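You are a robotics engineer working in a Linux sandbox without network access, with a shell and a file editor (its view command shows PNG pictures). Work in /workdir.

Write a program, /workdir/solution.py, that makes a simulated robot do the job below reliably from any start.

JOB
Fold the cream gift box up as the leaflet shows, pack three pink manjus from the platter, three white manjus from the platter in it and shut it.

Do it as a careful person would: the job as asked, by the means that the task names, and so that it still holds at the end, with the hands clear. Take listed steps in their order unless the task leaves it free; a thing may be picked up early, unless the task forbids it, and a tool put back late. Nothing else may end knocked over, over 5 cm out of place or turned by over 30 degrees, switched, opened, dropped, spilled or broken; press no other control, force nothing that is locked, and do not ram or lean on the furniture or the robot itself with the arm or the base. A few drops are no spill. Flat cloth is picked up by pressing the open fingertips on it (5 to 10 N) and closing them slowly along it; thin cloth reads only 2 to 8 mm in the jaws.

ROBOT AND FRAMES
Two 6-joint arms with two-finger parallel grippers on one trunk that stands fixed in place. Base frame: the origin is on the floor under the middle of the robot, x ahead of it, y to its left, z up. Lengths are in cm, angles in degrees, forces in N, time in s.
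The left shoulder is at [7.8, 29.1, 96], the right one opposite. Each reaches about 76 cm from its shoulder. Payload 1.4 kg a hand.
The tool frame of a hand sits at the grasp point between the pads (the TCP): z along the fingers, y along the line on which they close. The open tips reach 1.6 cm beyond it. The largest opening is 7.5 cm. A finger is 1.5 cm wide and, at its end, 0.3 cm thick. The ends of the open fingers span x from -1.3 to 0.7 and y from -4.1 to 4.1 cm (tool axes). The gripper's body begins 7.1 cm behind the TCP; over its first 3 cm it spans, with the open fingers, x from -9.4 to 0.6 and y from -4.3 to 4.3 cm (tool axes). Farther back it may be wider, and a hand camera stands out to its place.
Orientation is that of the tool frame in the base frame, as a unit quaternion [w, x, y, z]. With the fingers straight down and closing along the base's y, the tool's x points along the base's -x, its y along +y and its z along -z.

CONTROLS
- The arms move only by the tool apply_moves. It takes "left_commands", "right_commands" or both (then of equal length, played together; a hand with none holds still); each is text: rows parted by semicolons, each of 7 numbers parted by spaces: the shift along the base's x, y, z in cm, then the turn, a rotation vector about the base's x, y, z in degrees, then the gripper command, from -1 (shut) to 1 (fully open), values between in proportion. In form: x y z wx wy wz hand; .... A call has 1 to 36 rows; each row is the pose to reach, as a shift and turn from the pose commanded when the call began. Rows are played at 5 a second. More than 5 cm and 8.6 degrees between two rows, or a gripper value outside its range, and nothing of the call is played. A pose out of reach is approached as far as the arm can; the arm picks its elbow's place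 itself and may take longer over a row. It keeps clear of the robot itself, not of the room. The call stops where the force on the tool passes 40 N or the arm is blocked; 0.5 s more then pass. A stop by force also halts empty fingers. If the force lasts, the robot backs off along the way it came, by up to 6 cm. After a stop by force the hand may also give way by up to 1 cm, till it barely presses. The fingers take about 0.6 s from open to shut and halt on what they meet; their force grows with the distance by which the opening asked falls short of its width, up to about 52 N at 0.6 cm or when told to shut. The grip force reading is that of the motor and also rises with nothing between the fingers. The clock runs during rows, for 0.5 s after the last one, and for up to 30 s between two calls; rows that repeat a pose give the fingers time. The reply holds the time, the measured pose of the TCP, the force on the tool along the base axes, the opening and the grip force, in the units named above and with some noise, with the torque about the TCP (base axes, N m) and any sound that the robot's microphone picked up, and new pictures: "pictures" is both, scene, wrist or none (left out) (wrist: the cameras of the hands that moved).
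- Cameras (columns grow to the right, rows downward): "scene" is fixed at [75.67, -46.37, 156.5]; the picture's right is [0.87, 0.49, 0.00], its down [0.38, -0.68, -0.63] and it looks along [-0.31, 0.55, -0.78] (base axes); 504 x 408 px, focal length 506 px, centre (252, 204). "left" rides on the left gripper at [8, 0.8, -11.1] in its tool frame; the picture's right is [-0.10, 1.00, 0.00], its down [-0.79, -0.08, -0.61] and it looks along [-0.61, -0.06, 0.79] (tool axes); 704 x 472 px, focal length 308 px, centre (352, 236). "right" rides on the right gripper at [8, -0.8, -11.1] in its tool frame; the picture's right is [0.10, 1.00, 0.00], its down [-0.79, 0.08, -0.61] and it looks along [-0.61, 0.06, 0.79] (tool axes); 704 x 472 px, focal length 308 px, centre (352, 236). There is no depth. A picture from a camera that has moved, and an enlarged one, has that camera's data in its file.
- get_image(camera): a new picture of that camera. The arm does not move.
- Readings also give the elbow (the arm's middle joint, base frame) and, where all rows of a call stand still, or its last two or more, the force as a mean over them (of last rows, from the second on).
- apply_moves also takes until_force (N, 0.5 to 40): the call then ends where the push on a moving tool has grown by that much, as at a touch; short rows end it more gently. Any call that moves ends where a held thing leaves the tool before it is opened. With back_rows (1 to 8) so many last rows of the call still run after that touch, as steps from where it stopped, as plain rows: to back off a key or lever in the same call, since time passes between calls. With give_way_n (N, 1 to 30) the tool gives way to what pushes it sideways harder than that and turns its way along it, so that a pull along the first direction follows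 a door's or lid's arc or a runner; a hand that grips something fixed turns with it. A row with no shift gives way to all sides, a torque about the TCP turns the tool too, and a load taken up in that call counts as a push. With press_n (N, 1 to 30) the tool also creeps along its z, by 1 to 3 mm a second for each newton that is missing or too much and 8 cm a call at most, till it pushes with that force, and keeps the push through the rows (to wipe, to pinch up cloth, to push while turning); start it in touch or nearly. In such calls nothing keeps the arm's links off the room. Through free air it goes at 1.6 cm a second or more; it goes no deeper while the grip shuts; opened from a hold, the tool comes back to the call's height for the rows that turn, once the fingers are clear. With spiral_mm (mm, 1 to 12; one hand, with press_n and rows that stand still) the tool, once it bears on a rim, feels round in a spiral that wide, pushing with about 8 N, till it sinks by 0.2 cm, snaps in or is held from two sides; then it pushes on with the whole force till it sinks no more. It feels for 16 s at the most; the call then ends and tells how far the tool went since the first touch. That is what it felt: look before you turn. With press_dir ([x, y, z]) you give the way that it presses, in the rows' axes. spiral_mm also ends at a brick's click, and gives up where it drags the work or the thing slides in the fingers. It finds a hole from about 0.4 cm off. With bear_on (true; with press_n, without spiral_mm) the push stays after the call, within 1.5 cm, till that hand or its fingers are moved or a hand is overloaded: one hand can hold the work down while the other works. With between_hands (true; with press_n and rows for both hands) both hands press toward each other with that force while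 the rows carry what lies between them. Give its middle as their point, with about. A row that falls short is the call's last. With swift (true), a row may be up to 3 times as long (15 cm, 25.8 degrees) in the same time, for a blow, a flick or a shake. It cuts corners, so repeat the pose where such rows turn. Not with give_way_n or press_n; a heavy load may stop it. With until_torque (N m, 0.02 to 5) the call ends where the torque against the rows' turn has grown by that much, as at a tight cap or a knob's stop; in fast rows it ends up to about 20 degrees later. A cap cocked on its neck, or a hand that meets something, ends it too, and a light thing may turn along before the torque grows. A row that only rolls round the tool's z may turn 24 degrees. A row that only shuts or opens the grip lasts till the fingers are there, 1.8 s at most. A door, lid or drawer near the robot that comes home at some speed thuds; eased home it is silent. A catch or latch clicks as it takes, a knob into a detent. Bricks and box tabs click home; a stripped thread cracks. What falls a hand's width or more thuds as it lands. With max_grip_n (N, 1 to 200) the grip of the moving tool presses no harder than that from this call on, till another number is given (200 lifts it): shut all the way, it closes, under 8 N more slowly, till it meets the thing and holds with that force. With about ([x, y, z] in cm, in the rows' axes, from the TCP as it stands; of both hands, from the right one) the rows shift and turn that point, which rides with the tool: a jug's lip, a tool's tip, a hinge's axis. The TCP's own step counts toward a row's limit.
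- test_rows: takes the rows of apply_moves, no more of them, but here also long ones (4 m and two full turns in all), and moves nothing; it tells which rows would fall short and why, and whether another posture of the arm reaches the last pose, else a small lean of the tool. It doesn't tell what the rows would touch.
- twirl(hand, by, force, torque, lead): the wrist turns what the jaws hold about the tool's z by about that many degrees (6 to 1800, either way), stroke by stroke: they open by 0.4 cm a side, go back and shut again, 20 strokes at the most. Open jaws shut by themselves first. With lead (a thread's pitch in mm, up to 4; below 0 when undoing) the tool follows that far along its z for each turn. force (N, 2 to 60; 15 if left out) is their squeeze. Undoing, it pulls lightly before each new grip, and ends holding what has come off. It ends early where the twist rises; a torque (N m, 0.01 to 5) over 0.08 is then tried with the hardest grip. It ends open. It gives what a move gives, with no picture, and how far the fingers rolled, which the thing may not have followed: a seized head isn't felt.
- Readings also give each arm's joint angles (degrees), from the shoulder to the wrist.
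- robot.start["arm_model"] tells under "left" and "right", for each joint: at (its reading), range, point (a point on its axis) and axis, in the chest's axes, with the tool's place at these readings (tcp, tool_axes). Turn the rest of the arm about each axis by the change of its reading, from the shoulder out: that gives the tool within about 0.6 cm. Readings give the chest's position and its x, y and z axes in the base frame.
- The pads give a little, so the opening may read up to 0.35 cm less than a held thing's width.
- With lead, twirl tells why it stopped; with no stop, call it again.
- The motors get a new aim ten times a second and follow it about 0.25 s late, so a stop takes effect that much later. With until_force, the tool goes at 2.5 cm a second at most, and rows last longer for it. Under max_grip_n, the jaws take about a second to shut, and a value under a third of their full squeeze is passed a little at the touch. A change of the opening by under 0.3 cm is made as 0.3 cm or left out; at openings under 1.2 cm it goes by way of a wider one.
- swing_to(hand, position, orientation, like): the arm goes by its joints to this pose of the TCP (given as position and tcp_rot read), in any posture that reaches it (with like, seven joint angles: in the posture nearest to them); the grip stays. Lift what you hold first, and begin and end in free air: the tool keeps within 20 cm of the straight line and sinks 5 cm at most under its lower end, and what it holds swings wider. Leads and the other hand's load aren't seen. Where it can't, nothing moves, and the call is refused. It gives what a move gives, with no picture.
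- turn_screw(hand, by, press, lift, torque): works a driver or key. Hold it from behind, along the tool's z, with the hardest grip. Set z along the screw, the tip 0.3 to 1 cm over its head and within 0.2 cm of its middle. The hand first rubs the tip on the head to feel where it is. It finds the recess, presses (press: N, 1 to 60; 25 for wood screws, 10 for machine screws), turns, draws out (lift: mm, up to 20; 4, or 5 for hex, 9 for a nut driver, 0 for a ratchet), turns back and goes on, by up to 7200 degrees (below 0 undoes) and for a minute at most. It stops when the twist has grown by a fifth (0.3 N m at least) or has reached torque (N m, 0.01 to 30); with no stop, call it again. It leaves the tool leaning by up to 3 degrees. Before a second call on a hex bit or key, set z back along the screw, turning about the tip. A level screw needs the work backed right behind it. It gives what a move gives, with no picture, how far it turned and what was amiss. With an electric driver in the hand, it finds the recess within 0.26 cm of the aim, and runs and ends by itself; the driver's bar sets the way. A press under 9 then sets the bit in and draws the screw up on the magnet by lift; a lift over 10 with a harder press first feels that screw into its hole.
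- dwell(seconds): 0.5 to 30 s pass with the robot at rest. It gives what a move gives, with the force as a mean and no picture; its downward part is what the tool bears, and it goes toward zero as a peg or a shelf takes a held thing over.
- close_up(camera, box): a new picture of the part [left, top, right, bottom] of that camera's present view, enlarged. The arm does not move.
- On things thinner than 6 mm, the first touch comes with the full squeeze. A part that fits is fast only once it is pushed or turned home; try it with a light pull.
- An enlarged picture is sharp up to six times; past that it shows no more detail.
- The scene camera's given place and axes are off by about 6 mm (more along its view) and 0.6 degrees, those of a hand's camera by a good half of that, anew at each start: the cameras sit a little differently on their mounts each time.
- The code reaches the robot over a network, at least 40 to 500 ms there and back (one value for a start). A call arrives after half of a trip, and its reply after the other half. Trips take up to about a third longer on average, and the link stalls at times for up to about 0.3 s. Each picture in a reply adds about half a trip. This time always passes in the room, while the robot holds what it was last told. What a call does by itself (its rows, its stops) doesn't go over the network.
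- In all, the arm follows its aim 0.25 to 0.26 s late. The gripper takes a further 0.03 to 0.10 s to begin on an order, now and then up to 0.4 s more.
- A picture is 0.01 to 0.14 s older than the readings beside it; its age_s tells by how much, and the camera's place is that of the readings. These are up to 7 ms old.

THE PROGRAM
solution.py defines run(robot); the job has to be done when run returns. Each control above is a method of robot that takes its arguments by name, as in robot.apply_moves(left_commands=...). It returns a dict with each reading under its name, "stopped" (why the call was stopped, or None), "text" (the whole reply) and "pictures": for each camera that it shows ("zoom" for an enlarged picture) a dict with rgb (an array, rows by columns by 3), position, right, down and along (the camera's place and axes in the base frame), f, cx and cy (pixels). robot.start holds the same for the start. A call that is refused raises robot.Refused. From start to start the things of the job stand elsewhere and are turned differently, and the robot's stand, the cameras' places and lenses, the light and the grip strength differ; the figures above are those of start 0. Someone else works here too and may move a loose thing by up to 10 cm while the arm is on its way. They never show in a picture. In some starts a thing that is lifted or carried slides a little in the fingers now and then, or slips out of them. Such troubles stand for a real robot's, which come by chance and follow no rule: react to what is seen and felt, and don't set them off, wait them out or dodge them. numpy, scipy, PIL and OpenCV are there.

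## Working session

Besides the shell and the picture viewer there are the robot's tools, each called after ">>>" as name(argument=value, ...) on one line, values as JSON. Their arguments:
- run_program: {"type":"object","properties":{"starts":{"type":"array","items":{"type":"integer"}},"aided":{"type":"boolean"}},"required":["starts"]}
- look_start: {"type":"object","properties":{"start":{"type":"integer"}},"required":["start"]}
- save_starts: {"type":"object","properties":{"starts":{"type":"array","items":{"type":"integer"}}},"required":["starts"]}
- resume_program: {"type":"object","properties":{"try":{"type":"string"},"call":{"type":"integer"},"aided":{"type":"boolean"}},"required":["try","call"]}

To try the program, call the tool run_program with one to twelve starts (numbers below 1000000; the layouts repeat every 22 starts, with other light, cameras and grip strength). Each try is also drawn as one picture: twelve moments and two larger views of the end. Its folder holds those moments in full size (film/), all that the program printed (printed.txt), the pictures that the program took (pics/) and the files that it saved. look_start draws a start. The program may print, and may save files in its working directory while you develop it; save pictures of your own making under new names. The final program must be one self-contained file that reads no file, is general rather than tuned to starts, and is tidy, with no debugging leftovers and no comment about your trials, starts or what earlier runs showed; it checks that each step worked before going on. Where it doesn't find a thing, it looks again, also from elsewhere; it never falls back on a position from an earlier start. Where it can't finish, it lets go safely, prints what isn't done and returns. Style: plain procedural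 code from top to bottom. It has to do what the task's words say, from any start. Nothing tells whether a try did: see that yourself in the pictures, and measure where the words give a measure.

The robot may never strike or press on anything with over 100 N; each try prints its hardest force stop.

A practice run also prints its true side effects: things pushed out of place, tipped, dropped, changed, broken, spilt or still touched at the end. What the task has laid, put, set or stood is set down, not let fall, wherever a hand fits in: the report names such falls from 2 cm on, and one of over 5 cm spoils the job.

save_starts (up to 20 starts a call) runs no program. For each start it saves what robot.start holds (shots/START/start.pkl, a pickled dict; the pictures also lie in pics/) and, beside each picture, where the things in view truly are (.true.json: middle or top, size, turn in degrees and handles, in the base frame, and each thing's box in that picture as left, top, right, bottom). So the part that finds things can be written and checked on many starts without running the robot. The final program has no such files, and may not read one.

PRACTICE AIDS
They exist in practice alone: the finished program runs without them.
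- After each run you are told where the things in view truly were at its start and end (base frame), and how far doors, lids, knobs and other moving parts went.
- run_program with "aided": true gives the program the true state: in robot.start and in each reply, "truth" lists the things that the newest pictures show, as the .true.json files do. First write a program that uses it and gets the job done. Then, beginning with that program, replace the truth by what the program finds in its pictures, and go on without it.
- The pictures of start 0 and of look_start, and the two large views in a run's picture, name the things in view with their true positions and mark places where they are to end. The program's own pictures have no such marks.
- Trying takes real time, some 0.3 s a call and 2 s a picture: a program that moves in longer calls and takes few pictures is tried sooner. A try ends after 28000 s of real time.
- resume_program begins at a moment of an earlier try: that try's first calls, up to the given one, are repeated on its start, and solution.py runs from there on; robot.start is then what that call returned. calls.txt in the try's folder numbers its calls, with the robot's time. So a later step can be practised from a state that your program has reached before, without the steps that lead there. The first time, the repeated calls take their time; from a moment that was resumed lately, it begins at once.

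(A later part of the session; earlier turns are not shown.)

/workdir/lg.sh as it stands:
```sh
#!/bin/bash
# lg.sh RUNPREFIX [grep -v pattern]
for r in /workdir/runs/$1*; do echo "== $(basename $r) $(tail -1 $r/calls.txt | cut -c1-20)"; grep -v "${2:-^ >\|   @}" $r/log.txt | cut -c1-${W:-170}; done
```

>>> run_program(starts=[22,23,24,26,36,37,38,39,41,42,43,31], aided=true)

```text
start 22: the program ran to its end; ended at 1253 s after 432 calls; force stops 4, the hardest at 43 N; side effects: none; picture: runs/091_start22/film.png
truly, at the start (base frame, cm): cream gift box middle [40.8, 15.8, 72.1], turned -46.0 degrees; pink manju middle [63.1, 0.9, 74.2], turned -45.0 degrees; cream gift box inside top [40.9, 16.0, 72.3], turned -46.0 degrees; pink manju middle [57.6, -4.6, 74.2], turned -45.0 degrees; pink manju middle [52.1, -10.1, 74.2], turned -45.0 degrees; white manju middle [57.8, -15.8, 74.2], turned -45.0 degrees; white manju middle [63.3, -10.2, 74.2], turned -45.0 degrees; white manju middle [68.8, -4.7, 74.2], turned -45.0 degrees; cream gift box left front ear middle [24.6, 17.9, 72.1], turned to -0.0 degrees (shut 90.0, open 0.0); cream gift box front wall middle [33.4, 8.8, 72.1], turned to -0.0 degrees (shut 90.0, open 0.0); cream gift box wall top middle [31.3, 6.8, 72.1], turned to -0.0 degrees (shut 90.0, open 0.0); cream gift box left side middle [32.0, 25.0, 72.1], turned to 0.0 degrees (shut 90.0, open 0.0); cream gift box inner wall middle [29.3, 4.8, 72.1], turned to -0.0 degrees (shut 90.0, open 0.0); cream gift box right front ear middle [42.2, -0.4, 72.1], turned to -0.0 degrees (shut 90.0, open 0.0); cream gift box left back ear middle [39.3, 32.1, 72.1], turned to 0.0 degrees (shut 90.0, open 0.0); cream gift box back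 wall middle [48.2, 22.9, 72.1], turned to -0.0 degrees (shut 90.0, open 0.0)
truly, at the end (base frame, cm): cream gift box middle [44.5, 12.0, 72.2], turned -45.0 degrees; pink manju middle [63.1, 0.9, 74.2], turned -45.0 degrees; cream gift box inside top [44.6, 12.1, 72.3], turned -45.0 degrees; pink manju middle [57.6, -4.6, 74.2], turned -45.0 degrees; pink manju middle [52.1, -10.1, 74.2], turned -45.0 degrees; white manju middle [57.8, -15.8, 74.2], turned -45.0 degrees; white manju middle [63.3, -10.2, 74.2], turned -45.0 degrees; white manju middle [68.8, -4.7, 74.2], turned -45.0 degrees; cream gift box left lid wing middle [50.7, 34.5, 72.2], turned to 0.3 degrees (shut 90.0, open 0.0); cream gift box left back ear middle [44.2, 22.5, 75.1], turned to 91.1 degrees (shut 90.0, open 0.0); cream gift box left side middle [37.1, 19.4, 74.7], turned to 82.4 degrees (shut 90.0, open 0.0); cream gift box back wall middle [51.7, 19.1, 72.2], turned to 0.0 degrees (shut 90.0, open 0.0); cream gift box lid middle [58.6, 25.9, 72.2], turned to -0.0 degrees (shut 90.0, open 0.0); cream gift box lid flap middle [65.2, 32.4, 72.2], turned to 0.0 degrees (shut 90.0, open 0.0); cream gift box inner wall middle [38.3, 5.9, 78.0], turned to 73.3 degrees (shut 90.0, open 0.0); gift box leaflet middle [72.5, 42.4, 85.3], turned -46.0 degrees
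truly, parts that move: cream gift box left front ear turns from 90 (shut) to 0 (open) degrees: -0 at the start, -8.2 to 149.8 on the way, 88.1 at the end; cream gift box front wall turns from 90 (shut) to 0 (open) degrees: -0 at the start, -0 to 90.9 on the way, 52.3 at the end; cream gift box wall top turns from 90 (shut) to 0 (open) degrees: -0 at the start, -3.5 to 62.6 on the way, 27.5 at the end; cream gift box left side turns from 90 (shut) to 0 (open) degrees: 0 at the start, 0 to 138.6 on the way, 82.4 at the end; cream gift box inner wall turns from 90 (shut) to 0 (open) degrees: -0 at the start, -0 to 125.8 on the way, 73.3 at the end; cream gift box right front ear turns from 90 (shut) to 0 (open) degrees: -0 at the start, -9.8 to 148.1 on the way, 87.8 at the end; cream gift box left back ear turns from 90 (shut) to 0 (open) degrees: 0 at the start, -8.2 to 153.9 on the way, 91.1 at the end; cream gift box back wall turns from 90 (shut) to 0 (open) degrees: -0 at the start, -1.1 to 1.1 on the way, 0 at the end
Stopped: could not lock the front wall. Not done: fold the tray; fold the back wall, the wings and the flap; bring the manjus within reach; pack the pink manjus; pack the white manjus; leave the platter at its place; shut the box.

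start 23: the program ran to its end; ended at 1371 s after 494 calls; force stops 0; side effects: none; picture: runs/091_start23/film.png
truly, at the start (base frame, cm): cream gift box middle [37.8, 17.5, 72.1], turned -50.0 degrees; pink manju middle [48.6, -6.6, 74.2], turned -45.0 degrees; cream gift box inside top [38.0, 17.6, 72.3], turned -50.0 degrees; pink manju middle [54.1, -1.1, 74.2], turned -45.0 degrees; pink manju middle [59.6, 4.5, 74.2], turned -45.0 degrees; white manju middle [54.2, -12.2, 74.2], turned -45.0 degrees; white manju middle [65.3, -1.2, 74.2], turned -45.0 degrees; white manju middle [59.8, -6.7, 74.2], turned -45.0 degrees; cream gift box wall top middle [27.8, 9.1, 72.1], turned to -0.0 degrees (shut 90.0, open 0.0); cream gift box inner wall middle [25.6, 7.2, 72.1], turned to -0.0 degrees (shut 90.0, open 0.0); cream gift box front wall middle [30.0, 10.9, 72.1], turned to -0.0 degrees (shut 90.0, open 0.0); cream gift box left front ear middle [21.8, 20.6, 72.1], turned to -0.0 degrees (shut 90.0, open 0.0); cream gift box right front ear middle [38.2, 1.2, 72.1], turned to -0.0 degrees (shut 90.0, open 0.0); cream gift box left side middle [29.6, 27.2, 72.1], turned to 0.0 degrees (shut 90.0, open 0.0); cream gift box right side middle [46.0, 7.8, 72.1], turned to 0.0 degrees (shut 90.0, open 0.0); cream gift box back wall middle [45.7, 24.1, 72.1], turned to -0.0 degrees (shut 90.0, open 0.0)
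truly, at the end (base frame, cm): white manju middle [29.8, 10.2, 73.7], turned -72.0 degrees; cream gift box left side middle [28.7, 15.9, 74.7], turned to 91.0 degrees (shut 90.0, open 0.0); cream gift box back wall middle [41.3, 14.3, 74.7], turned to 87.6 degrees (shut 90.0, open 0.0); gift box leaflet middle [67.5, 46.3, 85.3], turned -45.0 degrees; cream gift box lid middle [36.4, 9.3, 77.1], turned to 93.4 degrees (shut 90.0, open 0.0)
truly, parts that move: cream gift box wall top turns from 90 (shut) to 0 (open) degrees: -0 at the start, -0 to 88.5 on the way, 86.6 at the end; cream gift box inner wall turns from 90 (shut) to 0 (open) degrees: -0 at the start, -0 to 124.4 on the way, 92.6 at the end; cream gift box front wall turns from 90 (shut) to 0 (open) degrees: -0 at the start, -0 to 90.5 on the way, 89.4 at the end; cream gift box left front ear turns from 90 (shut) to 0 (open) degrees: -0 at the start, -12.7 to 148.1 on the way, 89.6 at the end; cream gift box right front ear turns from 90 (shut) to 0 (open) degrees: -0 at the start, -20 to 147.6 on the way, 89.6 at the end; cream gift box left side turns from 90 (shut) to 0 (open) degrees: 0 at the start, 0 to 140.7 on the way, 91 at the end; cream gift box right side turns from 90 (shut) to 0 (open) degrees: 0 at the start, 0 to 143.4 on the way, 89.8 at the end; cream gift box back wall turns from 90 (shut) to 0 (open) degrees: -0 at the start, -0.9 to 90.5 on the way, 87.6 at the end
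The box is folded, packed and shut.

start 24: the program ran to its end; ended at 1379 s after 479 calls; force stops 0; side effects: none; picture: runs/091_start24/film.png
truly, at the start (base frame, cm): cream gift box middle [43.3, 12.2, 72.1], turned -40.0 degrees; pink manju middle [55.7, -13.6, 74.2], turned -45.0 degrees; cream gift box inside top [43.4, 12.4, 72.3], turned -40.0 degrees; pink manju middle [61.2, -8.1, 74.2], turned -45.0 degrees; pink manju middle [66.7, -2.6, 74.2], turned -45.0 degrees; white manju middle [72.3, -8.3, 74.2], turned -45.0 degrees; white manju middle [61.3, -19.3, 74.2], turned -45.0 degrees; white manju middle [66.8, -13.8, 74.2], turned -45.0 degrees; cream gift box left front ear middle [27.0, 12.5, 72.1], turned to -0.0 degrees (shut 90.0, open 0.0); cream gift box wall top middle [34.9, 2.2, 72.1], turned to -0.0 degrees (shut 90.0, open 0.0); cream gift box inner wall middle [33.1, 0.0, 72.1], turned to -0.0 degrees (shut 90.0, open 0.0); cream gift box front wall middle [36.8, 4.4, 72.1], turned to -0.0 degrees (shut 90.0, open 0.0); cream gift box left side middle [33.6, 20.4, 72.1], turned to 0.0 degrees (shut 90.0, open 0.0); cream gift box left back ear middle [40.1, 28.2, 72.1], turned to 0.0 degrees (shut 90.0, open 0.0); cream gift box right front ear middle [46.5, -3.8, 72.1], turned to -0.0 degrees (shut 90.0, open 0.0); cream gift box back wall middle [49.9, 20.1, 72.1], turned to -0.0 degrees (shut 90.0, open 0.0)
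truly, at the end (base frame, cm): pink manju middle [38.7, 2.5, 73.7], turned -85.0 degrees; white manju middle [38.8, 11.4, 73.7], turned -3.0 degrees; white manju middle [42.7, 7.0, 73.7], turned -44.0 degrees; white manju middle [34.1, 15.5, 73.7], turned -5.0 degrees; cream gift box left side middle [28.9, 16.0, 74.7], turned to 90.1 degrees (shut 90.0, open 0.0); cream gift box back wall middle [41.6, 14.5, 74.7], turned to 87.7 degrees (shut 90.0, open 0.0); cream gift box lid middle [36.7, 9.4, 76.9], turned to 94.7 degrees (shut 90.0, open 0.0)
truly, parts that move: cream gift box left front ear turns from 90 (shut) to 0 (open) degrees: -0 at the start, -10 to 150.1 on the way, 89.6 at the end; cream gift box wall top turns from 90 (shut) to 0 (open) degrees: -0 at the start, -0 to 81.9 on the way, 79.9 at the end; cream gift box inner wall turns from 90 (shut) to 0 (open) degrees: -0 at the start, -0 to 125.9 on the way, 99.1 at the end; cream gift box front wall turns from 90 (shut) to 0 (open) degrees: -0 at the start, -0 to 90.6 on the way, 89.5 at the end; cream gift box left side turns from 90 (shut) to 0 (open) degrees: 0 at the start, 0 to 139.4 on the way, 90.1 at the end; cream gift box left back ear turns from 90 (shut) to 0 (open) degrees: 0 at the start, -10 to 152.9 on the way, 89.6 at the end; cream gift box right front ear turns from 90 (shut) to 0 (open) degrees: -0 at the start, -12 to 148.6 on the way, 89.6 at the end; cream gift box back wall turns from 90 (shut) to 0 (open) degrees: -0 at the start, -1 to 90.5 on the way, 87.7 at the end
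The box is folded, packed and shut.

start 26: the program ran to its end; ended at 1614 s after 656 calls; force stops 0; side effects: white manju was dropped, not set down; white manju was let fall 6 cm into its place; picture: runs/091_start26/film.png
truly, at the start (base frame, cm): cream gift box middle [34.5, 21.4, 72.1], turned -49.0 degrees; pink manju middle [54.1, -1.1, 74.2], turned -45.0 degrees; cream gift box inside top [34.6, 21.6, 72.3], turned -49.0 degrees; pink manju middle [59.6, 4.5, 74.2], turned -45.0 degrees; pink manju middle [48.6, -6.6, 74.2], turned -45.0 degrees; white manju middle [59.8, -6.7, 74.2], turned -45.0 degrees; white manju middle [54.2, -12.2, 74.2], turned -45.0 degrees; white manju middle [65.3, -1.2, 74.2], turned -45.0 degrees; cream gift box front wall middle [26.7, 14.8, 72.1], turned to -0.0 degrees (shut 90.0, open 0.0); cream gift box wall top middle [24.6, 12.9, 72.1], turned to -0.0 degrees (shut 90.0, open 0.0); cream gift box inner wall middle [22.4, 11.1, 72.1], turned to -0.0 degrees (shut 90.0, open 0.0); cream gift box left front ear middle [18.5, 24.4, 72.1], turned to -0.0 degrees (shut 90.0, open 0.0); cream gift box right front ear middle [35.0, 5.1, 72.1], turned to -0.0 degrees (shut 90.0, open 0.0); cream gift box left side middle [26.2, 31.1, 72.1], turned to 0.0 degrees (shut 90.0, open 0.0); cream gift box right side middle [42.8, 11.8, 72.1], turned to 0.0 degrees (shut 90.0, open 0.0); cream gift box back wall middle [42.3, 28.1, 72.1], turned to -0.0 degrees (shut 90.0, open 0.0)
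truly, at the end (base frame, cm): cream gift box middle [36.0, 9.2, 72.1], turned -44.0 degrees; pink manju middle [34.0, 6.8, 73.7], turned -19.0 degrees; cream gift box inside top [36.1, 9.4, 72.3], turned -44.0 degrees; pink manju middle [38.4, 2.9, 73.7], turned -109.0 degrees; pink manju middle [30.2, 10.7, 73.7], turned -83.0 degrees; white manju middle [46.0, -0.9, 73.4], turned -59.0 degrees; white manju middle [38.3, 11.7, 73.7], turned -15.0 degrees; white manju middle [43.0, 7.0, 73.7], turned -86.0 degrees; cream gift box left lid wing middle [42.1, 29.3, 78.6], turned to 96.1 degrees (shut 90.0, open 0.0); cream gift box left back ear middle [35.8, 19.5, 74.7], turned to 89.8 degrees (shut 90.0, open 0.0); cream gift box lid flap middle [53.9, 27.9, 81.4], turned to 62.8 degrees (shut 90.0, open 0.0); cream gift box left side middle [28.7, 16.2, 74.7], turned to 91.0 degrees (shut 90.0, open 0.0); cream gift box lid middle [49.2, 23.0, 76.7], turned to -1.4 degrees (shut 90.0, open 0.0); cream gift box back wall middle [42.9, 16.5, 73.1], turned to 22.6 degrees (shut 90.0, open 0.0); gift box leaflet middle [69.6, 45.5, 85.3], turned -45.0 degrees; cream gift box right lid wing middle [55.7, 16.1, 78.6], turned to 96.3 degrees (shut 90.0, open 0.0)
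truly, parts that move: cream gift box front wall turns from 90 (shut) to 0 (open) degrees: -0 at the start, -0.1 to 90.6 on the way, 89.4 at the end; cream gift box wall top turns from 90 (shut) to 0 (open) degrees: -0 at the start, -0.1 to 89.5 on the way, 87.5 at the end; cream gift box inner wall turns from 90 (shut) to 0 (open) degrees: -0 at the start, -0 to 124.9 on the way, 91.7 at the end; cream gift box left front ear turns from 90 (shut) to 0 (open) degrees: -0 at the start, -18.5 to 149.6 on the way, 89.6 at the end; cream gift box right front ear turns from 90 (shut) to 0 (open) degrees: -0 at the start, -14.7 to 148.5 on the way, 89.6 at the end; cream gift box left side turns from 90 (shut) to 0 (open) degrees: 0 at the start, 0 to 142.8 on the way, 91 at the end; cream gift box right side turns from 90 (shut) to 0 (open) degrees: 0 at the start, 0 to 141.7 on the way, 89.2 at the end; cream gift box back wall turns from 90 (shut) to 0 (open) degrees: -0 at the start, -1 to 59.2 on the way, 22.6 at the end
Stopped: could not pack a white manju. Not done: pack the white manjus; leave the platter at its place; shut the box.

start 36: the program ran to its end; ended at 1615 s after 556 calls; force stops 0; side effects: none; picture: runs/091_start36/film.png
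truly, at the start (base frame, cm): cream gift box middle [40.8, 12.5, 72.1], turned -45.0 degrees; pink manju middle [52.1, -10.1, 74.2], turned -45.0 degrees; cream gift box inside top [40.9, 12.7, 72.3], turned -45.0 degrees; pink manju middle [63.1, 0.9, 74.2], turned -45.0 degrees; pink manju middle [57.6, -4.6, 74.2], turned -45.0 degrees; white manju middle [57.8, -15.8, 74.2], turned -45.0 degrees; white manju middle [63.3, -10.2, 74.2], turned -45.0 degrees; white manju middle [68.8, -4.7, 74.2], turned -45.0 degrees; cream gift box left front ear middle [24.6, 14.3, 72.1], turned to -0.0 degrees (shut 90.0, open 0.0); cream gift box left side middle [31.8, 21.5, 72.1], turned to 0.0 degrees (shut 90.0, open 0.0); cream gift box front wall middle [33.6, 5.3, 72.1], turned to -0.0 degrees (shut 90.0, open 0.0); cream gift box wall top middle [31.5, 3.3, 72.1], turned to -0.0 degrees (shut 90.0, open 0.0); cream gift box inner wall middle [29.5, 1.3, 72.1], turned to -0.0 degrees (shut 90.0, open 0.0); cream gift box left back ear middle [39.0, 28.7, 72.1], turned to 0.0 degrees (shut 90.0, open 0.0); cream gift box right front ear middle [42.6, -3.7, 72.1], turned to -0.0 degrees (shut 90.0, open 0.0); cream gift box back wall middle [48.0, 19.8, 72.1], turned to -0.0 degrees (shut 90.0, open 0.0)
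truly, at the end (base frame, cm): pink manju middle [38.4, 0.6, 73.7], turned -111.0 degrees; pink manju middle [39.4, 10.9, 73.7], turned -24.0 degrees; white manju middle [43.2, 5.9, 73.7], turned -62.0 degrees; white manju middle [34.6, 14.5, 73.7], turned 23.0 degrees; white manju middle [30.5, 10.6, 73.7], turned -8.0 degrees; cream gift box left side middle [29.5, 15.3, 74.7], turned to 90.5 degrees (shut 90.0, open 0.0); cream gift box back wall middle [42.1, 13.5, 74.7], turned to 87.6 degrees (shut 90.0, open 0.0); cream gift box lid middle [37.1, 8.5, 77.1], turned to 93.8 degrees (shut 90.0, open 0.0); gift box leaflet middle [71.6, 43.2, 85.3], turned -47.0 degrees
truly, parts that move: cream gift box left front ear turns from 90 (shut) to 0 (open) degrees: -0 at the start, -7.8 to 150.2 on the way, 89.6 at the end; cream gift box left side turns from 90 (shut) to 0 (open) degrees: 0 at the start, 0 to 138.4 on the way, 90.5 at the end; cream gift box front wall turns from 90 (shut) to 0 (open) degrees: -0 at the start, -0 to 90.6 on the way, 89.5 at the end; cream gift box wall top turns from 90 (shut) to 0 (open) degrees: -0 at the start, -0 to 82.5 on the way, 81.2 at the end; cream gift box inner wall turns from 90 (shut) to 0 (open) degrees: -0 at the start, -0 to 123.5 on the way, 97.9 at the end; cream gift box left back ear turns from 90 (shut) to 0 (open) degrees: 0 at the start, -7.8 to 153.3 on the way, 89.8 at the end; cream gift box right front ear turns from 90 (shut) to 0 (open) degrees: -0 at the start, -11.5 to 147.4 on the way, 89.6 at the end; cream gift box back wall turns from 90 (shut) to 0 (open) degrees: -0 at the start, -1.1 to 90.5 on the way, 87.6 at the end
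The box is folded, packed and shut.

start 37: the program ran to its end; ended at 1579 s after 553 calls; force stops 0; side effects: none; picture: runs/091_start37/film.png
truly, at the start (base frame, cm): cream gift box middle [40.0, 15.5, 72.1], turned -39.0 degrees; pink manju middle [52.1, -10.1, 74.2], turned -45.0 degrees; cream gift box inside top [40.1, 15.6, 72.3], turned -39.0 degrees; pink manju middle [57.6, -4.6, 74.2], turned -45.0 degrees; pink manju middle [63.1, 0.9, 74.2], turned -45.0 degrees; white manju middle [63.3, -10.2, 74.2], turned -45.0 degrees; white manju middle [57.8, -15.8, 74.2], turned -45.0 degrees; white manju middle [68.8, -4.7, 74.2], turned -45.0 degrees; cream gift box front wall middle [33.5, 7.6, 72.1], turned to -0.0 degrees (shut 90.0, open 0.0); cream gift box wall top middle [31.6, 5.3, 72.1], turned to -0.0 degrees (shut 90.0, open 0.0); cream gift box inner wall middle [29.8, 3.2, 72.1], turned to -0.0 degrees (shut 90.0, open 0.0); cream gift box left front ear middle [23.6, 15.6, 72.1], turned to -0.0 degrees (shut 90.0, open 0.0); cream gift box left side middle [30.1, 23.6, 72.1], turned to 0.0 degrees (shut 90.0, open 0.0); cream gift box right front ear middle [43.3, -0.5, 72.1], turned to -0.0 degrees (shut 90.0, open 0.0); cream gift box right side middle [49.8, 7.4, 72.1], turned to 0.0 degrees (shut 90.0, open 0.0); cream gift box back wall middle [46.4, 23.4, 72.1], turned to -0.0 degrees (shut 90.0, open 0.0)
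truly, at the end (base frame, cm): pink manju middle [38.8, 12.6, 73.7], turned -8.0 degrees; white manju middle [33.7, 16.0, 73.7], turned 25.0 degrees; white manju middle [38.8, 3.5, 73.7], turned -18.0 degrees; cream gift box left side middle [28.7, 16.2, 74.7], turned to 89.8 degrees (shut 90.0, open 0.0); cream gift box back wall middle [41.4, 14.8, 74.7], turned to 87.7 degrees (shut 90.0, open 0.0); cream gift box lid middle [36.6, 9.7, 77.0], turned to 94.4 degrees (shut 90.0, open 0.0)
truly, parts that move: cream gift box front wall turns from 90 (shut) to 0 (open) degrees: -0 at the start, -0 to 90.7 on the way, 89.4 at the end; cream gift box wall top turns from 90 (shut) to 0 (open) degrees: -0 at the start, -0 to 87.9 on the way, 85.8 at the end; cream gift box inner wall turns from 90 (shut) to 0 (open) degrees: -0 at the start, -0 to 124.9 on the way, 93.3 at the end; cream gift box left front ear turns from 90 (shut) to 0 (open) degrees: -0 at the start, -13 to 150.2 on the way, 89.6 at the end; cream gift box left side turns from 90 (shut) to 0 (open) degrees: 0 at the start, 0 to 140.8 on the way, 89.8 at the end; cream gift box right front ear turns from 90 (shut) to 0 (open) degrees: -0 at the start, -14.7 to 148.2 on the way, 89.6 at the end; cream gift box right side turns from 90 (shut) to 0 (open) degrees: 0 at the start, 0 to 141.7 on the way, 89.7 at the end; cream gift box back wall turns from 90 (shut) to 0 (open) degrees: -0 at the start, -1.1 to 90.5 on the way, 87.7 at the end
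The box is folded, packed and shut.

start 38: the program ran to its end; ended at 1521 s after 501 calls; force stops 0; side effects: none; picture: runs/091_start38/film.png
truly, at the start (base frame, cm): cream gift box middle [43.3, 13.4, 72.1], turned -60.0 degrees; pink manju middle [61.2, -8.1, 74.2], turned -45.0 degrees; cream gift box inside top [43.4, 13.5, 72.3], turned -60.0 degrees; pink manju middle [66.7, -2.6, 74.2], turned -45.0 degrees; pink manju middle [55.7, -13.6, 74.2], turned -45.0 degrees; white manju middle [66.8, -13.8, 74.2], turned -45.0 degrees; white manju middle [61.3, -19.3, 74.2], turned -45.0 degrees; white manju middle [72.3, -8.3, 74.2], turned -45.0 degrees; cream gift box inner wall middle [29.5, 5.4, 72.1], turned to -0.0 degrees (shut 90.0, open 0.0); cream gift box wall top middle [31.9, 6.8, 72.1], turned to -0.0 degrees (shut 90.0, open 0.0); cream gift box front wall middle [34.4, 8.3, 72.1], turned to -0.0 degrees (shut 90.0, open 0.0); cream gift box left front ear middle [28.0, 19.3, 72.1], turned to -0.0 degrees (shut 90.0, open 0.0); cream gift box right front ear middle [40.8, -2.7, 72.1], turned to -0.0 degrees (shut 90.0, open 0.0); cream gift box left side middle [36.9, 24.4, 72.1], turned to 0.0 degrees (shut 90.0, open 0.0); cream gift box right side middle [49.6, 2.4, 72.1], turned to 0.0 degrees (shut 90.0, open 0.0); cream gift box back wall middle [52.1, 18.5, 72.1], turned to -0.0 degrees (shut 90.0, open 0.0)
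truly, at the end (base frame, cm): cream gift box middle [35.9, 8.6, 72.1], turned -44.0 degrees; cream gift box inside top [36.0, 8.7, 72.3], turned -44.0 degrees; pink manju middle [29.8, 11.1, 73.7], turned -4.0 degrees; pink manju middle [38.5, 11.5, 73.7], turned -15.0 degrees; white manju middle [43.0, 6.6, 73.7], turned -70.0 degrees; white manju middle [38.9, 3.2, 73.7], turned -15.0 degrees; cream gift box left back ear middle [35.8, 18.9, 74.7], turned to 89.5 degrees (shut 90.0, open 0.0); cream gift box left lid wing middle [29.3, 15.5, 75.1], turned to 93.3 degrees (shut 90.0, open 0.0); cream gift box left side middle [28.6, 15.6, 74.7], turned to 90.2 degrees (shut 90.0, open 0.0); cream gift box back wall middle [41.3, 14.2, 74.7], turned to 87.6 degrees (shut 90.0, open 0.0); cream gift box lid middle [36.4, 9.1, 77.1], turned to 93.8 degrees (shut 90.0, open 0.0)
truly, parts that move: cream gift box inner wall turns from 90 (shut) to 0 (open) degrees: -0 at the start, -0 to 129.6 on the way, 100.4 at the end; cream gift box wall top turns from 90 (shut) to 0 (open) degrees: -0 at the start, -0 to 80.4 on the way, 78.6 at the end; cream gift box front wall turns from 90 (shut) to 0 (open) degrees: -0 at the start, -0 to 90.6 on the way, 89.5 at the end; cream gift box left front ear turns from 90 (shut) to 0 (open) degrees: -0 at the start, -12.7 to 149.6 on the way, 89.6 at the end; cream gift box right front ear turns from 90 (shut) to 0 (open) degrees: -0 at the start, -13.2 to 148.2 on the way, 89.6 at the end; cream gift box left side turns from 90 (shut) to 0 (open) degrees: 0 at the start, 0 to 140.7 on the way, 90.2 at the end; cream gift box right side turns from 90 (shut) to 0 (open) degrees: 0 at the start, 0 to 141 on the way, 89.6 at the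 end; cream gift box back wall turns from 90 (shut) to 0 (open) degrees: -0 at the start, -1 to 90.5 on the way, 87.6 at the end
The box is folded, packed and shut.

start 39: the program ran to its end; ended at 287 s after 128 calls; force stops 0; side effects: none; picture: runs/091_start39/film.png
truly, at the start (base frame, cm): cream gift box middle [41.7, 12.8, 72.1], turned -48.0 degrees; pink manju middle [63.1, 0.9, 74.2], turned -45.0 degrees; cream gift box inside top [41.8, 12.9, 72.3], turned -48.0 degrees; pink manju middle [57.6, -4.6, 74.2], turned -45.0 degrees; pink manju middle [52.1, -10.1, 74.2], turned -45.0 degrees; white manju middle [57.8, -15.8, 74.2], turned -45.0 degrees; white manju middle [68.8, -4.7, 74.2], turned -45.0 degrees; white manju middle [63.3, -10.2, 74.2], turned -45.0 degrees; cream gift box front wall middle [34.1, 5.9, 72.1], turned to -0.0 degrees (shut 90.0, open 0.0); cream gift box left front ear middle [25.6, 15.4, 72.1], turned to -0.0 degrees (shut 90.0, open 0.0); cream gift box wall top middle [31.9, 4.0, 72.1], turned to -0.0 degrees (shut 90.0, open 0.0); cream gift box inner wall middle [29.8, 2.1, 72.1], turned to -0.0 degrees (shut 90.0, open 0.0); cream gift box left side middle [33.2, 22.2, 72.1], turned to 0.0 degrees (shut 90.0, open 0.0); cream gift box right front ear middle [42.5, -3.5, 72.1], turned to -0.0 degrees (shut 90.0, open 0.0); cream gift box back wall middle [49.3, 19.6, 72.1], turned to -0.0 degrees (shut 90.0, open 0.0); cream gift box left back ear middle [40.8, 29.0, 72.1], turned to 0.0 degrees (shut 90.0, open 0.0)
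truly, at the end (base frame, cm): cream gift box middle [37.3, 14.1, 72.2], turned -45.0 degrees; pink manju middle [63.1, 0.9, 74.2], turned -45.0 degrees; cream gift box inside top [37.4, 14.2, 72.3], turned -45.0 degrees; pink manju middle [57.6, -4.6, 74.2], turned -45.0 degrees; pink manju middle [52.1, -10.1, 74.2], turned -45.0 degrees; white manju middle [57.8, -15.8, 74.2], turned -45.0 degrees; white manju middle [68.8, -4.7, 74.2], turned -45.0 degrees; white manju middle [63.3, -10.2, 74.2], turned -45.0 degrees; cream gift box left lid wing middle [43.3, 36.6, 72.2], turned to 0.0 degrees (shut 90.0, open 0.0); cream gift box left back ear middle [37.0, 24.6, 75.1], turned to 91.0 degrees (shut 90.0, open 0.0); cream gift box left side middle [29.9, 21.5, 74.7], turned to 82.0 degrees (shut 90.0, open 0.0); cream gift box lid middle [51.4, 28.2, 72.1], turned to 0.1 degrees (shut 90.0, open 0.0); cream gift box back wall middle [44.5, 21.3, 72.2], turned to -0.1 degrees (shut 90.0, open 0.0); cream gift box lid flap middle [57.9, 34.8, 72.2], turned to 0.0 degrees (shut 90.0, open 0.0); cream gift box left front ear middle [22.6, 14.3, 74.7], turned to -1.2 degrees (shut 90.0, open 0.0); cream gift box right back ear middle [51.9, 13.9, 74.7], turned to -1.1 degrees (shut 90.0, open 0.0)
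truly, parts that move: cream gift box front wall turns from 90 (shut) to 0 (open) degrees: -0 at the start, -0 to 0.5 on the way, 0 at the end; cream gift box left front ear turns from 90 (shut) to 0 (open) degrees: -0 at the start, -9 to -0 on the way, -1.2 at the end; cream gift box wall top turns from 90 (shut) to 0 (open) degrees: -0 at the start, -0 to 0.2 on the way, 0.2 at the end; cream gift box inner wall turns from 90 (shut) to 0 (open) degrees: -0 at the start, -0 to -0 on the way, -0 at the end; cream gift box left side turns from 90 (shut) to 0 (open) degrees: 0 at the start, 0 to 138.9 on the way, 82 at the end; cream gift box right front ear turns from 90 (shut) to 0 (open) degrees: -0 at the start, -13 to 0.3 on the way, -1 at the end; cream gift box back wall turns from 90 (shut) to 0 (open) degrees: -0 at the start, -0.9 to -0 on the way, -0.1 at the end; cream gift box left back ear turns from 90 (shut) to 0 (open) degrees: 0 at the start, -8.9 to 153.7 on the way, 91 at the end
Stopped: could not fold the right back ear. Not done: fold the tray; fold the back wall, the wings and the flap; bring the manjus within reach; pack the pink manjus; pack the white manjus; leave the platter at its place; shut the box.

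start 41: the program ran to its end; ended at 1585 s after 538 calls; force stops 0; side effects: none; picture: runs/091_start41/film.png
truly, at the start (base frame, cm): cream gift box middle [42.4, 12.1, 72.1], turned -45.0 degrees; pink manju middle [57.6, -4.6, 74.2], turned -45.0 degrees; cream gift box inside top [42.5, 12.2, 72.3], turned -45.0 degrees; pink manju middle [63.1, 0.9, 74.2], turned -45.0 degrees; pink manju middle [52.1, -10.1, 74.2], turned -45.0 degrees; white manju middle [57.8, -15.8, 74.2], turned -45.0 degrees; white manju middle [63.3, -10.2, 74.2], turned -45.0 degrees; white manju middle [68.8, -4.7, 74.2], turned -45.0 degrees; cream gift box left front ear middle [26.1, 13.9, 72.1], turned to -0.0 degrees (shut 90.0, open 0.0); cream gift box wall top middle [33.1, 2.9, 72.1], turned to -0.0 degrees (shut 90.0, open 0.0); cream gift box inner wall middle [31.0, 0.9, 72.1], turned to -0.0 degrees (shut 90.0, open 0.0); cream gift box front wall middle [35.1, 4.9, 72.1], turned to -0.0 degrees (shut 90.0, open 0.0); cream gift box left side middle [33.4, 21.1, 72.1], turned to 0.0 degrees (shut 90.0, open 0.0); cream gift box right front ear middle [44.0, -4.1, 72.1], turned to -0.0 degrees (shut 90.0, open 0.0); cream gift box left back ear middle [40.6, 28.3, 72.1], turned to 0.0 degrees (shut 90.0, open 0.0); cream gift box right side middle [51.3, 3.1, 72.1], turned to 0.0 degrees (shut 90.0, open 0.0)
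truly, at the end (base frame, cm): pink manju middle [37.6, 2.0, 73.7], turned -112.0 degrees; pink manju middle [38.6, 11.4, 73.7], turned -54.0 degrees; white manju middle [33.7, 15.4, 73.7], turned 27.0 degrees; white manju middle [42.5, 6.6, 73.7], turned -50.0 degrees; white manju middle [29.6, 10.7, 73.7], turned -8.0 degrees; cream gift box left side middle [28.5, 15.8, 74.7], turned to 89.9 degrees (shut 90.0, open 0.0); cream gift box back wall middle [41.2, 14.1, 74.7], turned to 87.6 degrees (shut 90.0, open 0.0); cream gift box lid middle [36.2, 9.1, 77.1], turned to 93.8 degrees (shut 90.0, open 0.0)
truly, parts that move: cream gift box left front ear turns from 90 (shut) to 0 (open) degrees: -0 at the start, -11 to 149.9 on the way, 89.6 at the end; cream gift box wall top turns from 90 (shut) to 0 (open) degrees: -0 at the start, -0 to 89.4 on the way, 87.6 at the end; cream gift box inner wall turns from 90 (shut) to 0 (open) degrees: -0 at the start, -0 to 127.8 on the way, 91.6 at the end; cream gift box front wall turns from 90 (shut) to 0 (open) degrees: -0 at the start, -0.1 to 90.6 on the way, 89.4 at the end; cream gift box left side turns from 90 (shut) to 0 (open) degrees: 0 at the start, 0 to 139.9 on the way, 89.9 at the end; cream gift box right front ear turns from 90 (shut) to 0 (open) degrees: -0 at the start, -14.7 to 147.8 on the way, 89.6 at the end; cream gift box left back ear turns from 90 (shut) to 0 (open) degrees: 0 at the start, -11 to 153.6 on the way, 89.8 at the end; cream gift box right side turns from 90 (shut) to 0 (open) degrees: 0 at the start, 0 to 141.7 on the way, 89.7 at the end
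The box is folded, packed and shut.

start 42: the program ran to its end; ended at 1545 s after 518 calls; force stops 0; side effects: pink manju was let fall 4 cm into its place; picture: runs/091_start42/film.png
truly, at the start (base frame, cm): cream gift box middle [35.5, 28.2, 72.1], turned -33.0 degrees; pink manju middle [54.1, 6.0, 74.2], turned -45.0 degrees; cream gift box inside top [35.6, 28.4, 72.3], turned -33.0 degrees; pink manju middle [59.6, 11.5, 74.2], turned -45.0 degrees; pink manju middle [48.6, 0.5, 74.2], turned -45.0 degrees; white manju middle [59.8, 0.4, 74.2], turned -45.0 degrees; white manju middle [65.3, 5.9, 74.2], turned -45.0 degrees; white manju middle [54.2, -5.2, 74.2], turned -45.0 degrees; cream gift box wall top middle [28.4, 17.2, 72.1], turned to -0.0 degrees (shut 90.0, open 0.0); cream gift box front wall middle [30.0, 19.6, 72.1], turned to -0.0 degrees (shut 90.0, open 0.0); cream gift box inner wall middle [26.9, 14.8, 72.1], turned to -0.0 degrees (shut 90.0, open 0.0); cream gift box left front ear middle [19.3, 26.4, 72.1], turned to -0.0 degrees (shut 90.0, open 0.0); cream gift box right front ear middle [40.7, 12.7, 72.1], turned to -0.0 degrees (shut 90.0, open 0.0); cream gift box left side middle [24.8, 35.1, 72.1], turned to 0.0 degrees (shut 90.0, open 0.0); cream gift box right side middle [46.2, 21.4, 72.1], turned to 0.0 degrees (shut 90.0, open 0.0); cream gift box back wall middle [41.0, 36.8, 72.1], turned to -0.0 degrees (shut 90.0, open 0.0)
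truly, at the end (base frame, cm): cream gift box middle [36.2, 10.1, 72.1], turned -45.0 degrees; pink manju middle [33.9, 8.1, 73.7], turned 38.0 degrees; cream gift box inside top [36.3, 10.3, 72.3], turned -45.0 degrees; pink manju middle [49.1, 5.7, 74.2], turned -62.0 degrees; pink manju middle [59.6, 11.5, 74.2], turned -45.0 degrees; white manju middle [59.8, 0.4, 74.2], turned -45.0 degrees; white manju middle [65.3, 5.9, 74.2], turned -45.0 degrees; white manju middle [54.2, -5.2, 74.2], turned -45.0 degrees; cream gift box left lid wing middle [42.4, 30.0, 79.0], turned to 93.3 degrees (shut 90.0, open 0.0); cream gift box left back ear middle [36.2, 20.4, 74.7], turned to 90.1 degrees (shut 90.0, open 0.0); cream gift box lid flap middle [54.2, 28.2, 82.1], turned to 64.7 degrees (shut 90.0, open 0.0); cream gift box left side middle [29.0, 17.3, 74.7], turned to 90.8 degrees (shut 90.0, open 0.0); cream gift box lid middle [49.5, 23.5, 77.1], turned to -0.7 degrees (shut 90.0, open 0.0); cream gift box back wall middle [43.2, 17.2, 73.2], turned to 24.2 degrees (shut 90.0, open 0.0); gift box leaflet middle [69.9, 53.2, 85.3], turned -47.0 degrees; cream gift box right lid wing middle [55.9, 16.5, 79.0], turned to 96.6 degrees (shut 90.0, open 0.0)
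truly, parts that move: cream gift box wall top turns from 90 (shut) to 0 (open) degrees: -0 at the start, -0 to 80.1 on the way, 78.8 at the end; cream gift box front wall turns from 90 (shut) to 0 (open) degrees: -0 at the start, -0.1 to 90.8 on the way, 89.6 at the end; cream gift box inner wall turns from 90 (shut) to 0 (open) degrees: -0 at the start, -0 to 126.8 on the way, 100.3 at the end; cream gift box left front ear turns from 90 (shut) to 0 (open) degrees: -0 at the start, -1.2 to 149 on the way, 89.6 at the end; cream gift box right front ear turns from 90 (shut) to 0 (open) degrees: -0 at the start, -10.2 to 149.5 on the way, 89.6 at the end; cream gift box left side turns from 90 (shut) to 0 (open) degrees: 0 at the start, 0 to 139.4 on the way, 90.8 at the end; cream gift box right side turns from 90 (shut) to 0 (open) degrees: 0 at the start, 0 to 139.5 on the way, 89.8 at the end; cream gift box back wall turns from 90 (shut) to 0 (open) degrees: -0 at the start, -1 to 59.4 on the way, 24.2 at the end
Stopped: could not pack a pink manju. Not done: pack the pink manjus; pack the white manjus; leave the platter at its place; shut the box.

start 43: the program ran to its end; ended at 1439 s after 526 calls; force stops 0; side effects: none; picture: runs/091_start43/film.png
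truly, at the start (base frame, cm): cream gift box middle [37.3, 26.3, 72.1], turned -56.0 degrees; pink manju middle [48.6, 0.5, 74.2], turned -45.0 degrees; cream gift box inside top [37.5, 26.4, 72.3], turned -56.0 degrees; pink manju middle [54.1, 6.0, 74.2], turned -45.0 degrees; pink manju middle [59.6, 11.5, 74.2], turned -45.0 degrees; white manju middle [65.3, 5.9, 74.2], turned -45.0 degrees; white manju middle [59.8, 0.4, 74.2], turned -45.0 degrees; white manju middle [54.2, -5.2, 74.2], turned -45.0 degrees; cream gift box front wall middle [28.9, 20.6, 72.1], turned to -0.0 degrees (shut 90.0, open 0.0); cream gift box wall top middle [26.5, 19.0, 72.1], turned to -0.0 degrees (shut 90.0, open 0.0); cream gift box inner wall middle [24.1, 17.4, 72.1], turned to -0.0 degrees (shut 90.0, open 0.0); cream gift box right front ear middle [36.0, 10.1, 72.1], turned to -0.0 degrees (shut 90.0, open 0.0); cream gift box right side middle [44.5, 15.8, 72.1], turned to 0.0 degrees (shut 90.0, open 0.0); cream gift box left front ear middle [21.7, 31.1, 72.1], turned to -0.0 degrees (shut 90.0, open 0.0); cream gift box left side middle [30.2, 36.9, 72.1], turned to 0.0 degrees (shut 90.0, open 0.0); cream gift box back wall middle [45.8, 32.1, 72.1], turned to -0.0 degrees (shut 90.0, open 0.0)
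truly, at the end (base frame, cm): cream gift box middle [36.3, 9.6, 72.1], turned -45.0 degrees; pink manju middle [34.1, 7.7, 73.7], turned 18.0 degrees; cream gift box inside top [36.4, 9.7, 72.3], turned -45.0 degrees; pink manju middle [38.1, 3.1, 73.7], turned -88.0 degrees; pink manju middle [59.6, 11.5, 74.2], turned -45.0 degrees; white manju middle [65.3, 5.9, 74.2], turned -45.0 degrees; white manju middle [59.8, 0.4, 74.2], turned -45.0 degrees; white manju middle [54.2, -5.2, 74.2], turned -45.0 degrees; cream gift box left lid wing middle [42.3, 29.4, 79.1], turned to 89.7 degrees (shut 90.0, open 0.0); cream gift box left back ear middle [36.2, 19.9, 74.7], turned to 90.1 degrees (shut 90.0, open 0.0); cream gift box lid flap middle [54.1, 27.6, 82.2], turned to 67.1 degrees (shut 90.0, open 0.0); cream gift box left side middle [29.1, 16.7, 74.7], turned to 90.5 degrees (shut 90.0, open 0.0); cream gift box lid middle [49.5, 23.0, 77.2], turned to -0.5 degrees (shut 90.0, open 0.0); cream gift box back wall middle [43.3, 16.7, 73.2], turned to 24.4 degrees (shut 90.0, open 0.0); gift box leaflet middle [70.9, 52.6, 85.3], turned -49.0 degrees; cream gift box right lid wing middle [56.0, 15.9, 79.1], turned to 93.6 degrees (shut 90.0, open 0.0)
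truly, parts that move: cream gift box front wall turns from 90 (shut) to 0 (open) degrees: -0 at the start, -0 to 90.6 on the way, 89.4 at the end; cream gift box wall top turns from 90 (shut) to 0 (open) degrees: -0 at the start, -0 to 89.5 on the way, 87.7 at the end; cream gift box inner wall turns from 90 (shut) to 0 (open) degrees: -0 at the start, -0 to 122.8 on the way, 91.4 at the end; cream gift box right front ear turns from 90 (shut) to 0 (open) degrees: -0 at the start, -13 to 148.5 on the way, 89.6 at the end; cream gift box right side turns from 90 (shut) to 0 (open) degrees: 0 at the start, 0 to 140.9 on the way, 89.5 at the end; cream gift box left front ear turns from 90 (shut) to 0 (open) degrees: -0 at the start, -12 to 148.7 on the way, 89.6 at the end; cream gift box left side turns from 90 (shut) to 0 (open) degrees: 0 at the start, 0 to 140.4 on the way, 90.5 at the end; cream gift box back wall turns from 90 (shut) to 0 (open) degrees: -0 at the start, -1.1 to 59 on the way, 24.4 at the end
Stopped: could not pack a pink manju. Not done: pack the pink manjus; pack the white manjus; leave the platter at its place; shut the box.

start 31: the program ran to its end; ended at 1190 s after 435 calls; force stops 0; side effects: none; picture: runs/091_start31/film.png
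truly, at the start (base frame, cm): cream gift box middle [37.3, 16.7, 72.1], turned -44.0 degrees; pink manju middle [48.6, -6.6, 74.2], turned -45.0 degrees; cream gift box inside top [37.4, 16.8, 72.3], turned -44.0 degrees; pink manju middle [59.6, 4.5, 74.2], turned -45.0 degrees; pink manju middle [54.1, -1.1, 74.2], turned -45.0 degrees; white manju middle [59.8, -6.7, 74.2], turned -45.0 degrees; white manju middle [65.3, -1.2, 74.2], turned -45.0 degrees; white manju middle [54.2, -12.2, 74.2], turned -45.0 degrees; cream gift box left front ear middle [21.0, 18.1, 72.1], turned to -0.0 degrees (shut 90.0, open 0.0); cream gift box front wall middle [30.2, 9.3, 72.1], turned to -0.0 degrees (shut 90.0, open 0.0); cream gift box left side middle [28.1, 25.5, 72.1], turned to 0.0 degrees (shut 90.0, open 0.0); cream gift box wall top middle [28.2, 7.2, 72.1], turned to -0.0 degrees (shut 90.0, open 0.0); cream gift box inner wall middle [26.2, 5.2, 72.1], turned to -0.0 degrees (shut 90.0, open 0.0); cream gift box left back ear middle [35.2, 32.8, 72.1], turned to 0.0 degrees (shut 90.0, open 0.0); cream gift box back wall middle [44.4, 24.1, 72.1], turned to -0.0 degrees (shut 90.0, open 0.0); cream gift box right front ear middle [39.3, 0.5, 72.1], turned to -0.0 degrees (shut 90.0, open 0.0)
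truly, at the end (base frame, cm): cream gift box middle [25.1, 11.0, 72.2], turned -44.0 degrees; pink manju middle [51.5, -7.2, 74.2], turned -44.0 degrees; cream gift box inside top [25.2, 11.1, 72.3], turned -44.0 degrees; pink manju middle [59.6, 4.5, 74.2], turned -45.0 degrees; pink manju middle [54.1, -1.1, 74.2], turned -45.0 degrees; white manju middle [59.8, -6.7, 74.2], turned -45.0 degrees; white manju middle [65.3, -1.2, 74.2], turned -45.0 degrees; white manju middle [54.2, -12.2, 74.2], turned -45.0 degrees; cream gift box left lid wing middle [30.6, 33.7, 72.2], turned to 0.1 degrees (shut 90.0, open 0.0); cream gift box lid flap middle [44.5, 31.3, 74.0], turned to 61.6 degrees (shut 90.0, open 0.0); cream gift box lid middle [38.8, 25.4, 72.1], turned to 0.0 degrees (shut 90.0, open 0.0); cream gift box left back ear middle [24.8, 21.4, 74.8], turned to 90.4 degrees (shut 90.0, open 0.0); cream gift box back wall middle [32.1, 18.4, 72.2], turned to -0.0 degrees (shut 90.0, open 0.0); cream gift box left side middle [17.7, 18.1, 74.7], turned to 88.8 degrees (shut 90.0, open 0.0); cream gift box right lid wing middle [47.5, 17.6, 72.2], turned to 1.2 degrees (shut 90.0, open 0.0); cream gift box right back ear middle [35.4, 11.3, 74.7], turned to 90.4 degrees (shut 90.0, open 0.0)
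truly, parts that move: cream gift box left front ear turns from 90 (shut) to 0 (open) degrees: -0 at the start, -12.1 to 149.6 on the way, 89.6 at the end; cream gift box front wall turns from 90 (shut) to 0 (open) degrees: -0 at the start, -0 to 90.6 on the way, 89.5 at the end; cream gift box left side turns from 90 (shut) to 0 (open) degrees: 0 at the start, 0 to 140.4 on the way, 88.8 at the end; cream gift box wall top turns from 90 (shut) to 0 (open) degrees: -0 at the start, -0 to 82 on the way, 80.3 at the end; cream gift box inner wall turns from 90 (shut) to 0 (open) degrees: -0 at the start, -0 to 134.4 on the way, 98.8 at the end; cream gift box left back ear turns from 90 (shut) to 0 (open) degrees: 0 at the start, -12.1 to 153.4 on the way, 90.4 at the end; cream gift box back wall turns from 90 (shut) to 0 (open) degrees: -0 at the start, -1.1 to 0.7 on the way, -0 at the end; cream gift box right front ear turns from 90 (shut) to 0 (open) degrees: -0 at the start, -8.6 to 146.9 on the way, 89.6 at the end
Stopped: could not fold the right wing. Not done: fold the back wall, the wings and the flap; bring the manjus within reach; pack the pink manjus; pack the white manjus; leave the platter at its place; shut the box.
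```

```bash
cd /workdir; cat dev/lg.sh; ls; ls tries | tail -15; wc -l src/*.py
```

```text
#!/bin/bash
# lg.sh run_start 'from-regex' lines [width]
grep -v '   @\|   off \|   reset ' /workdir/runs/${1%_*}_start${1#*_}/log.txt | awk -v p="$2" '$0~p{f=1} f' | sed -e 's/; the commanded pose.*//' -e 's/the move ended early: //' -e 's/\. /  /g' -e 's/\.\]/]/g' -e 's/  */ /g' | head -${3:-40} | cut -c1-${4:-150}
__pycache__
bak
dev
lg.sh
mk.sh
mont.py
pics
runs
shots
solution.py
src
start0
tab.py
view
   325 src/1_core.py
    87 src/2_box.py
   302 src/3_room.py
   633 src/4_see.py
   502 src/5_fold.py
   349 src/6_pack.py
  2198 totalls: cannot access 'tries': No such file or directory
```

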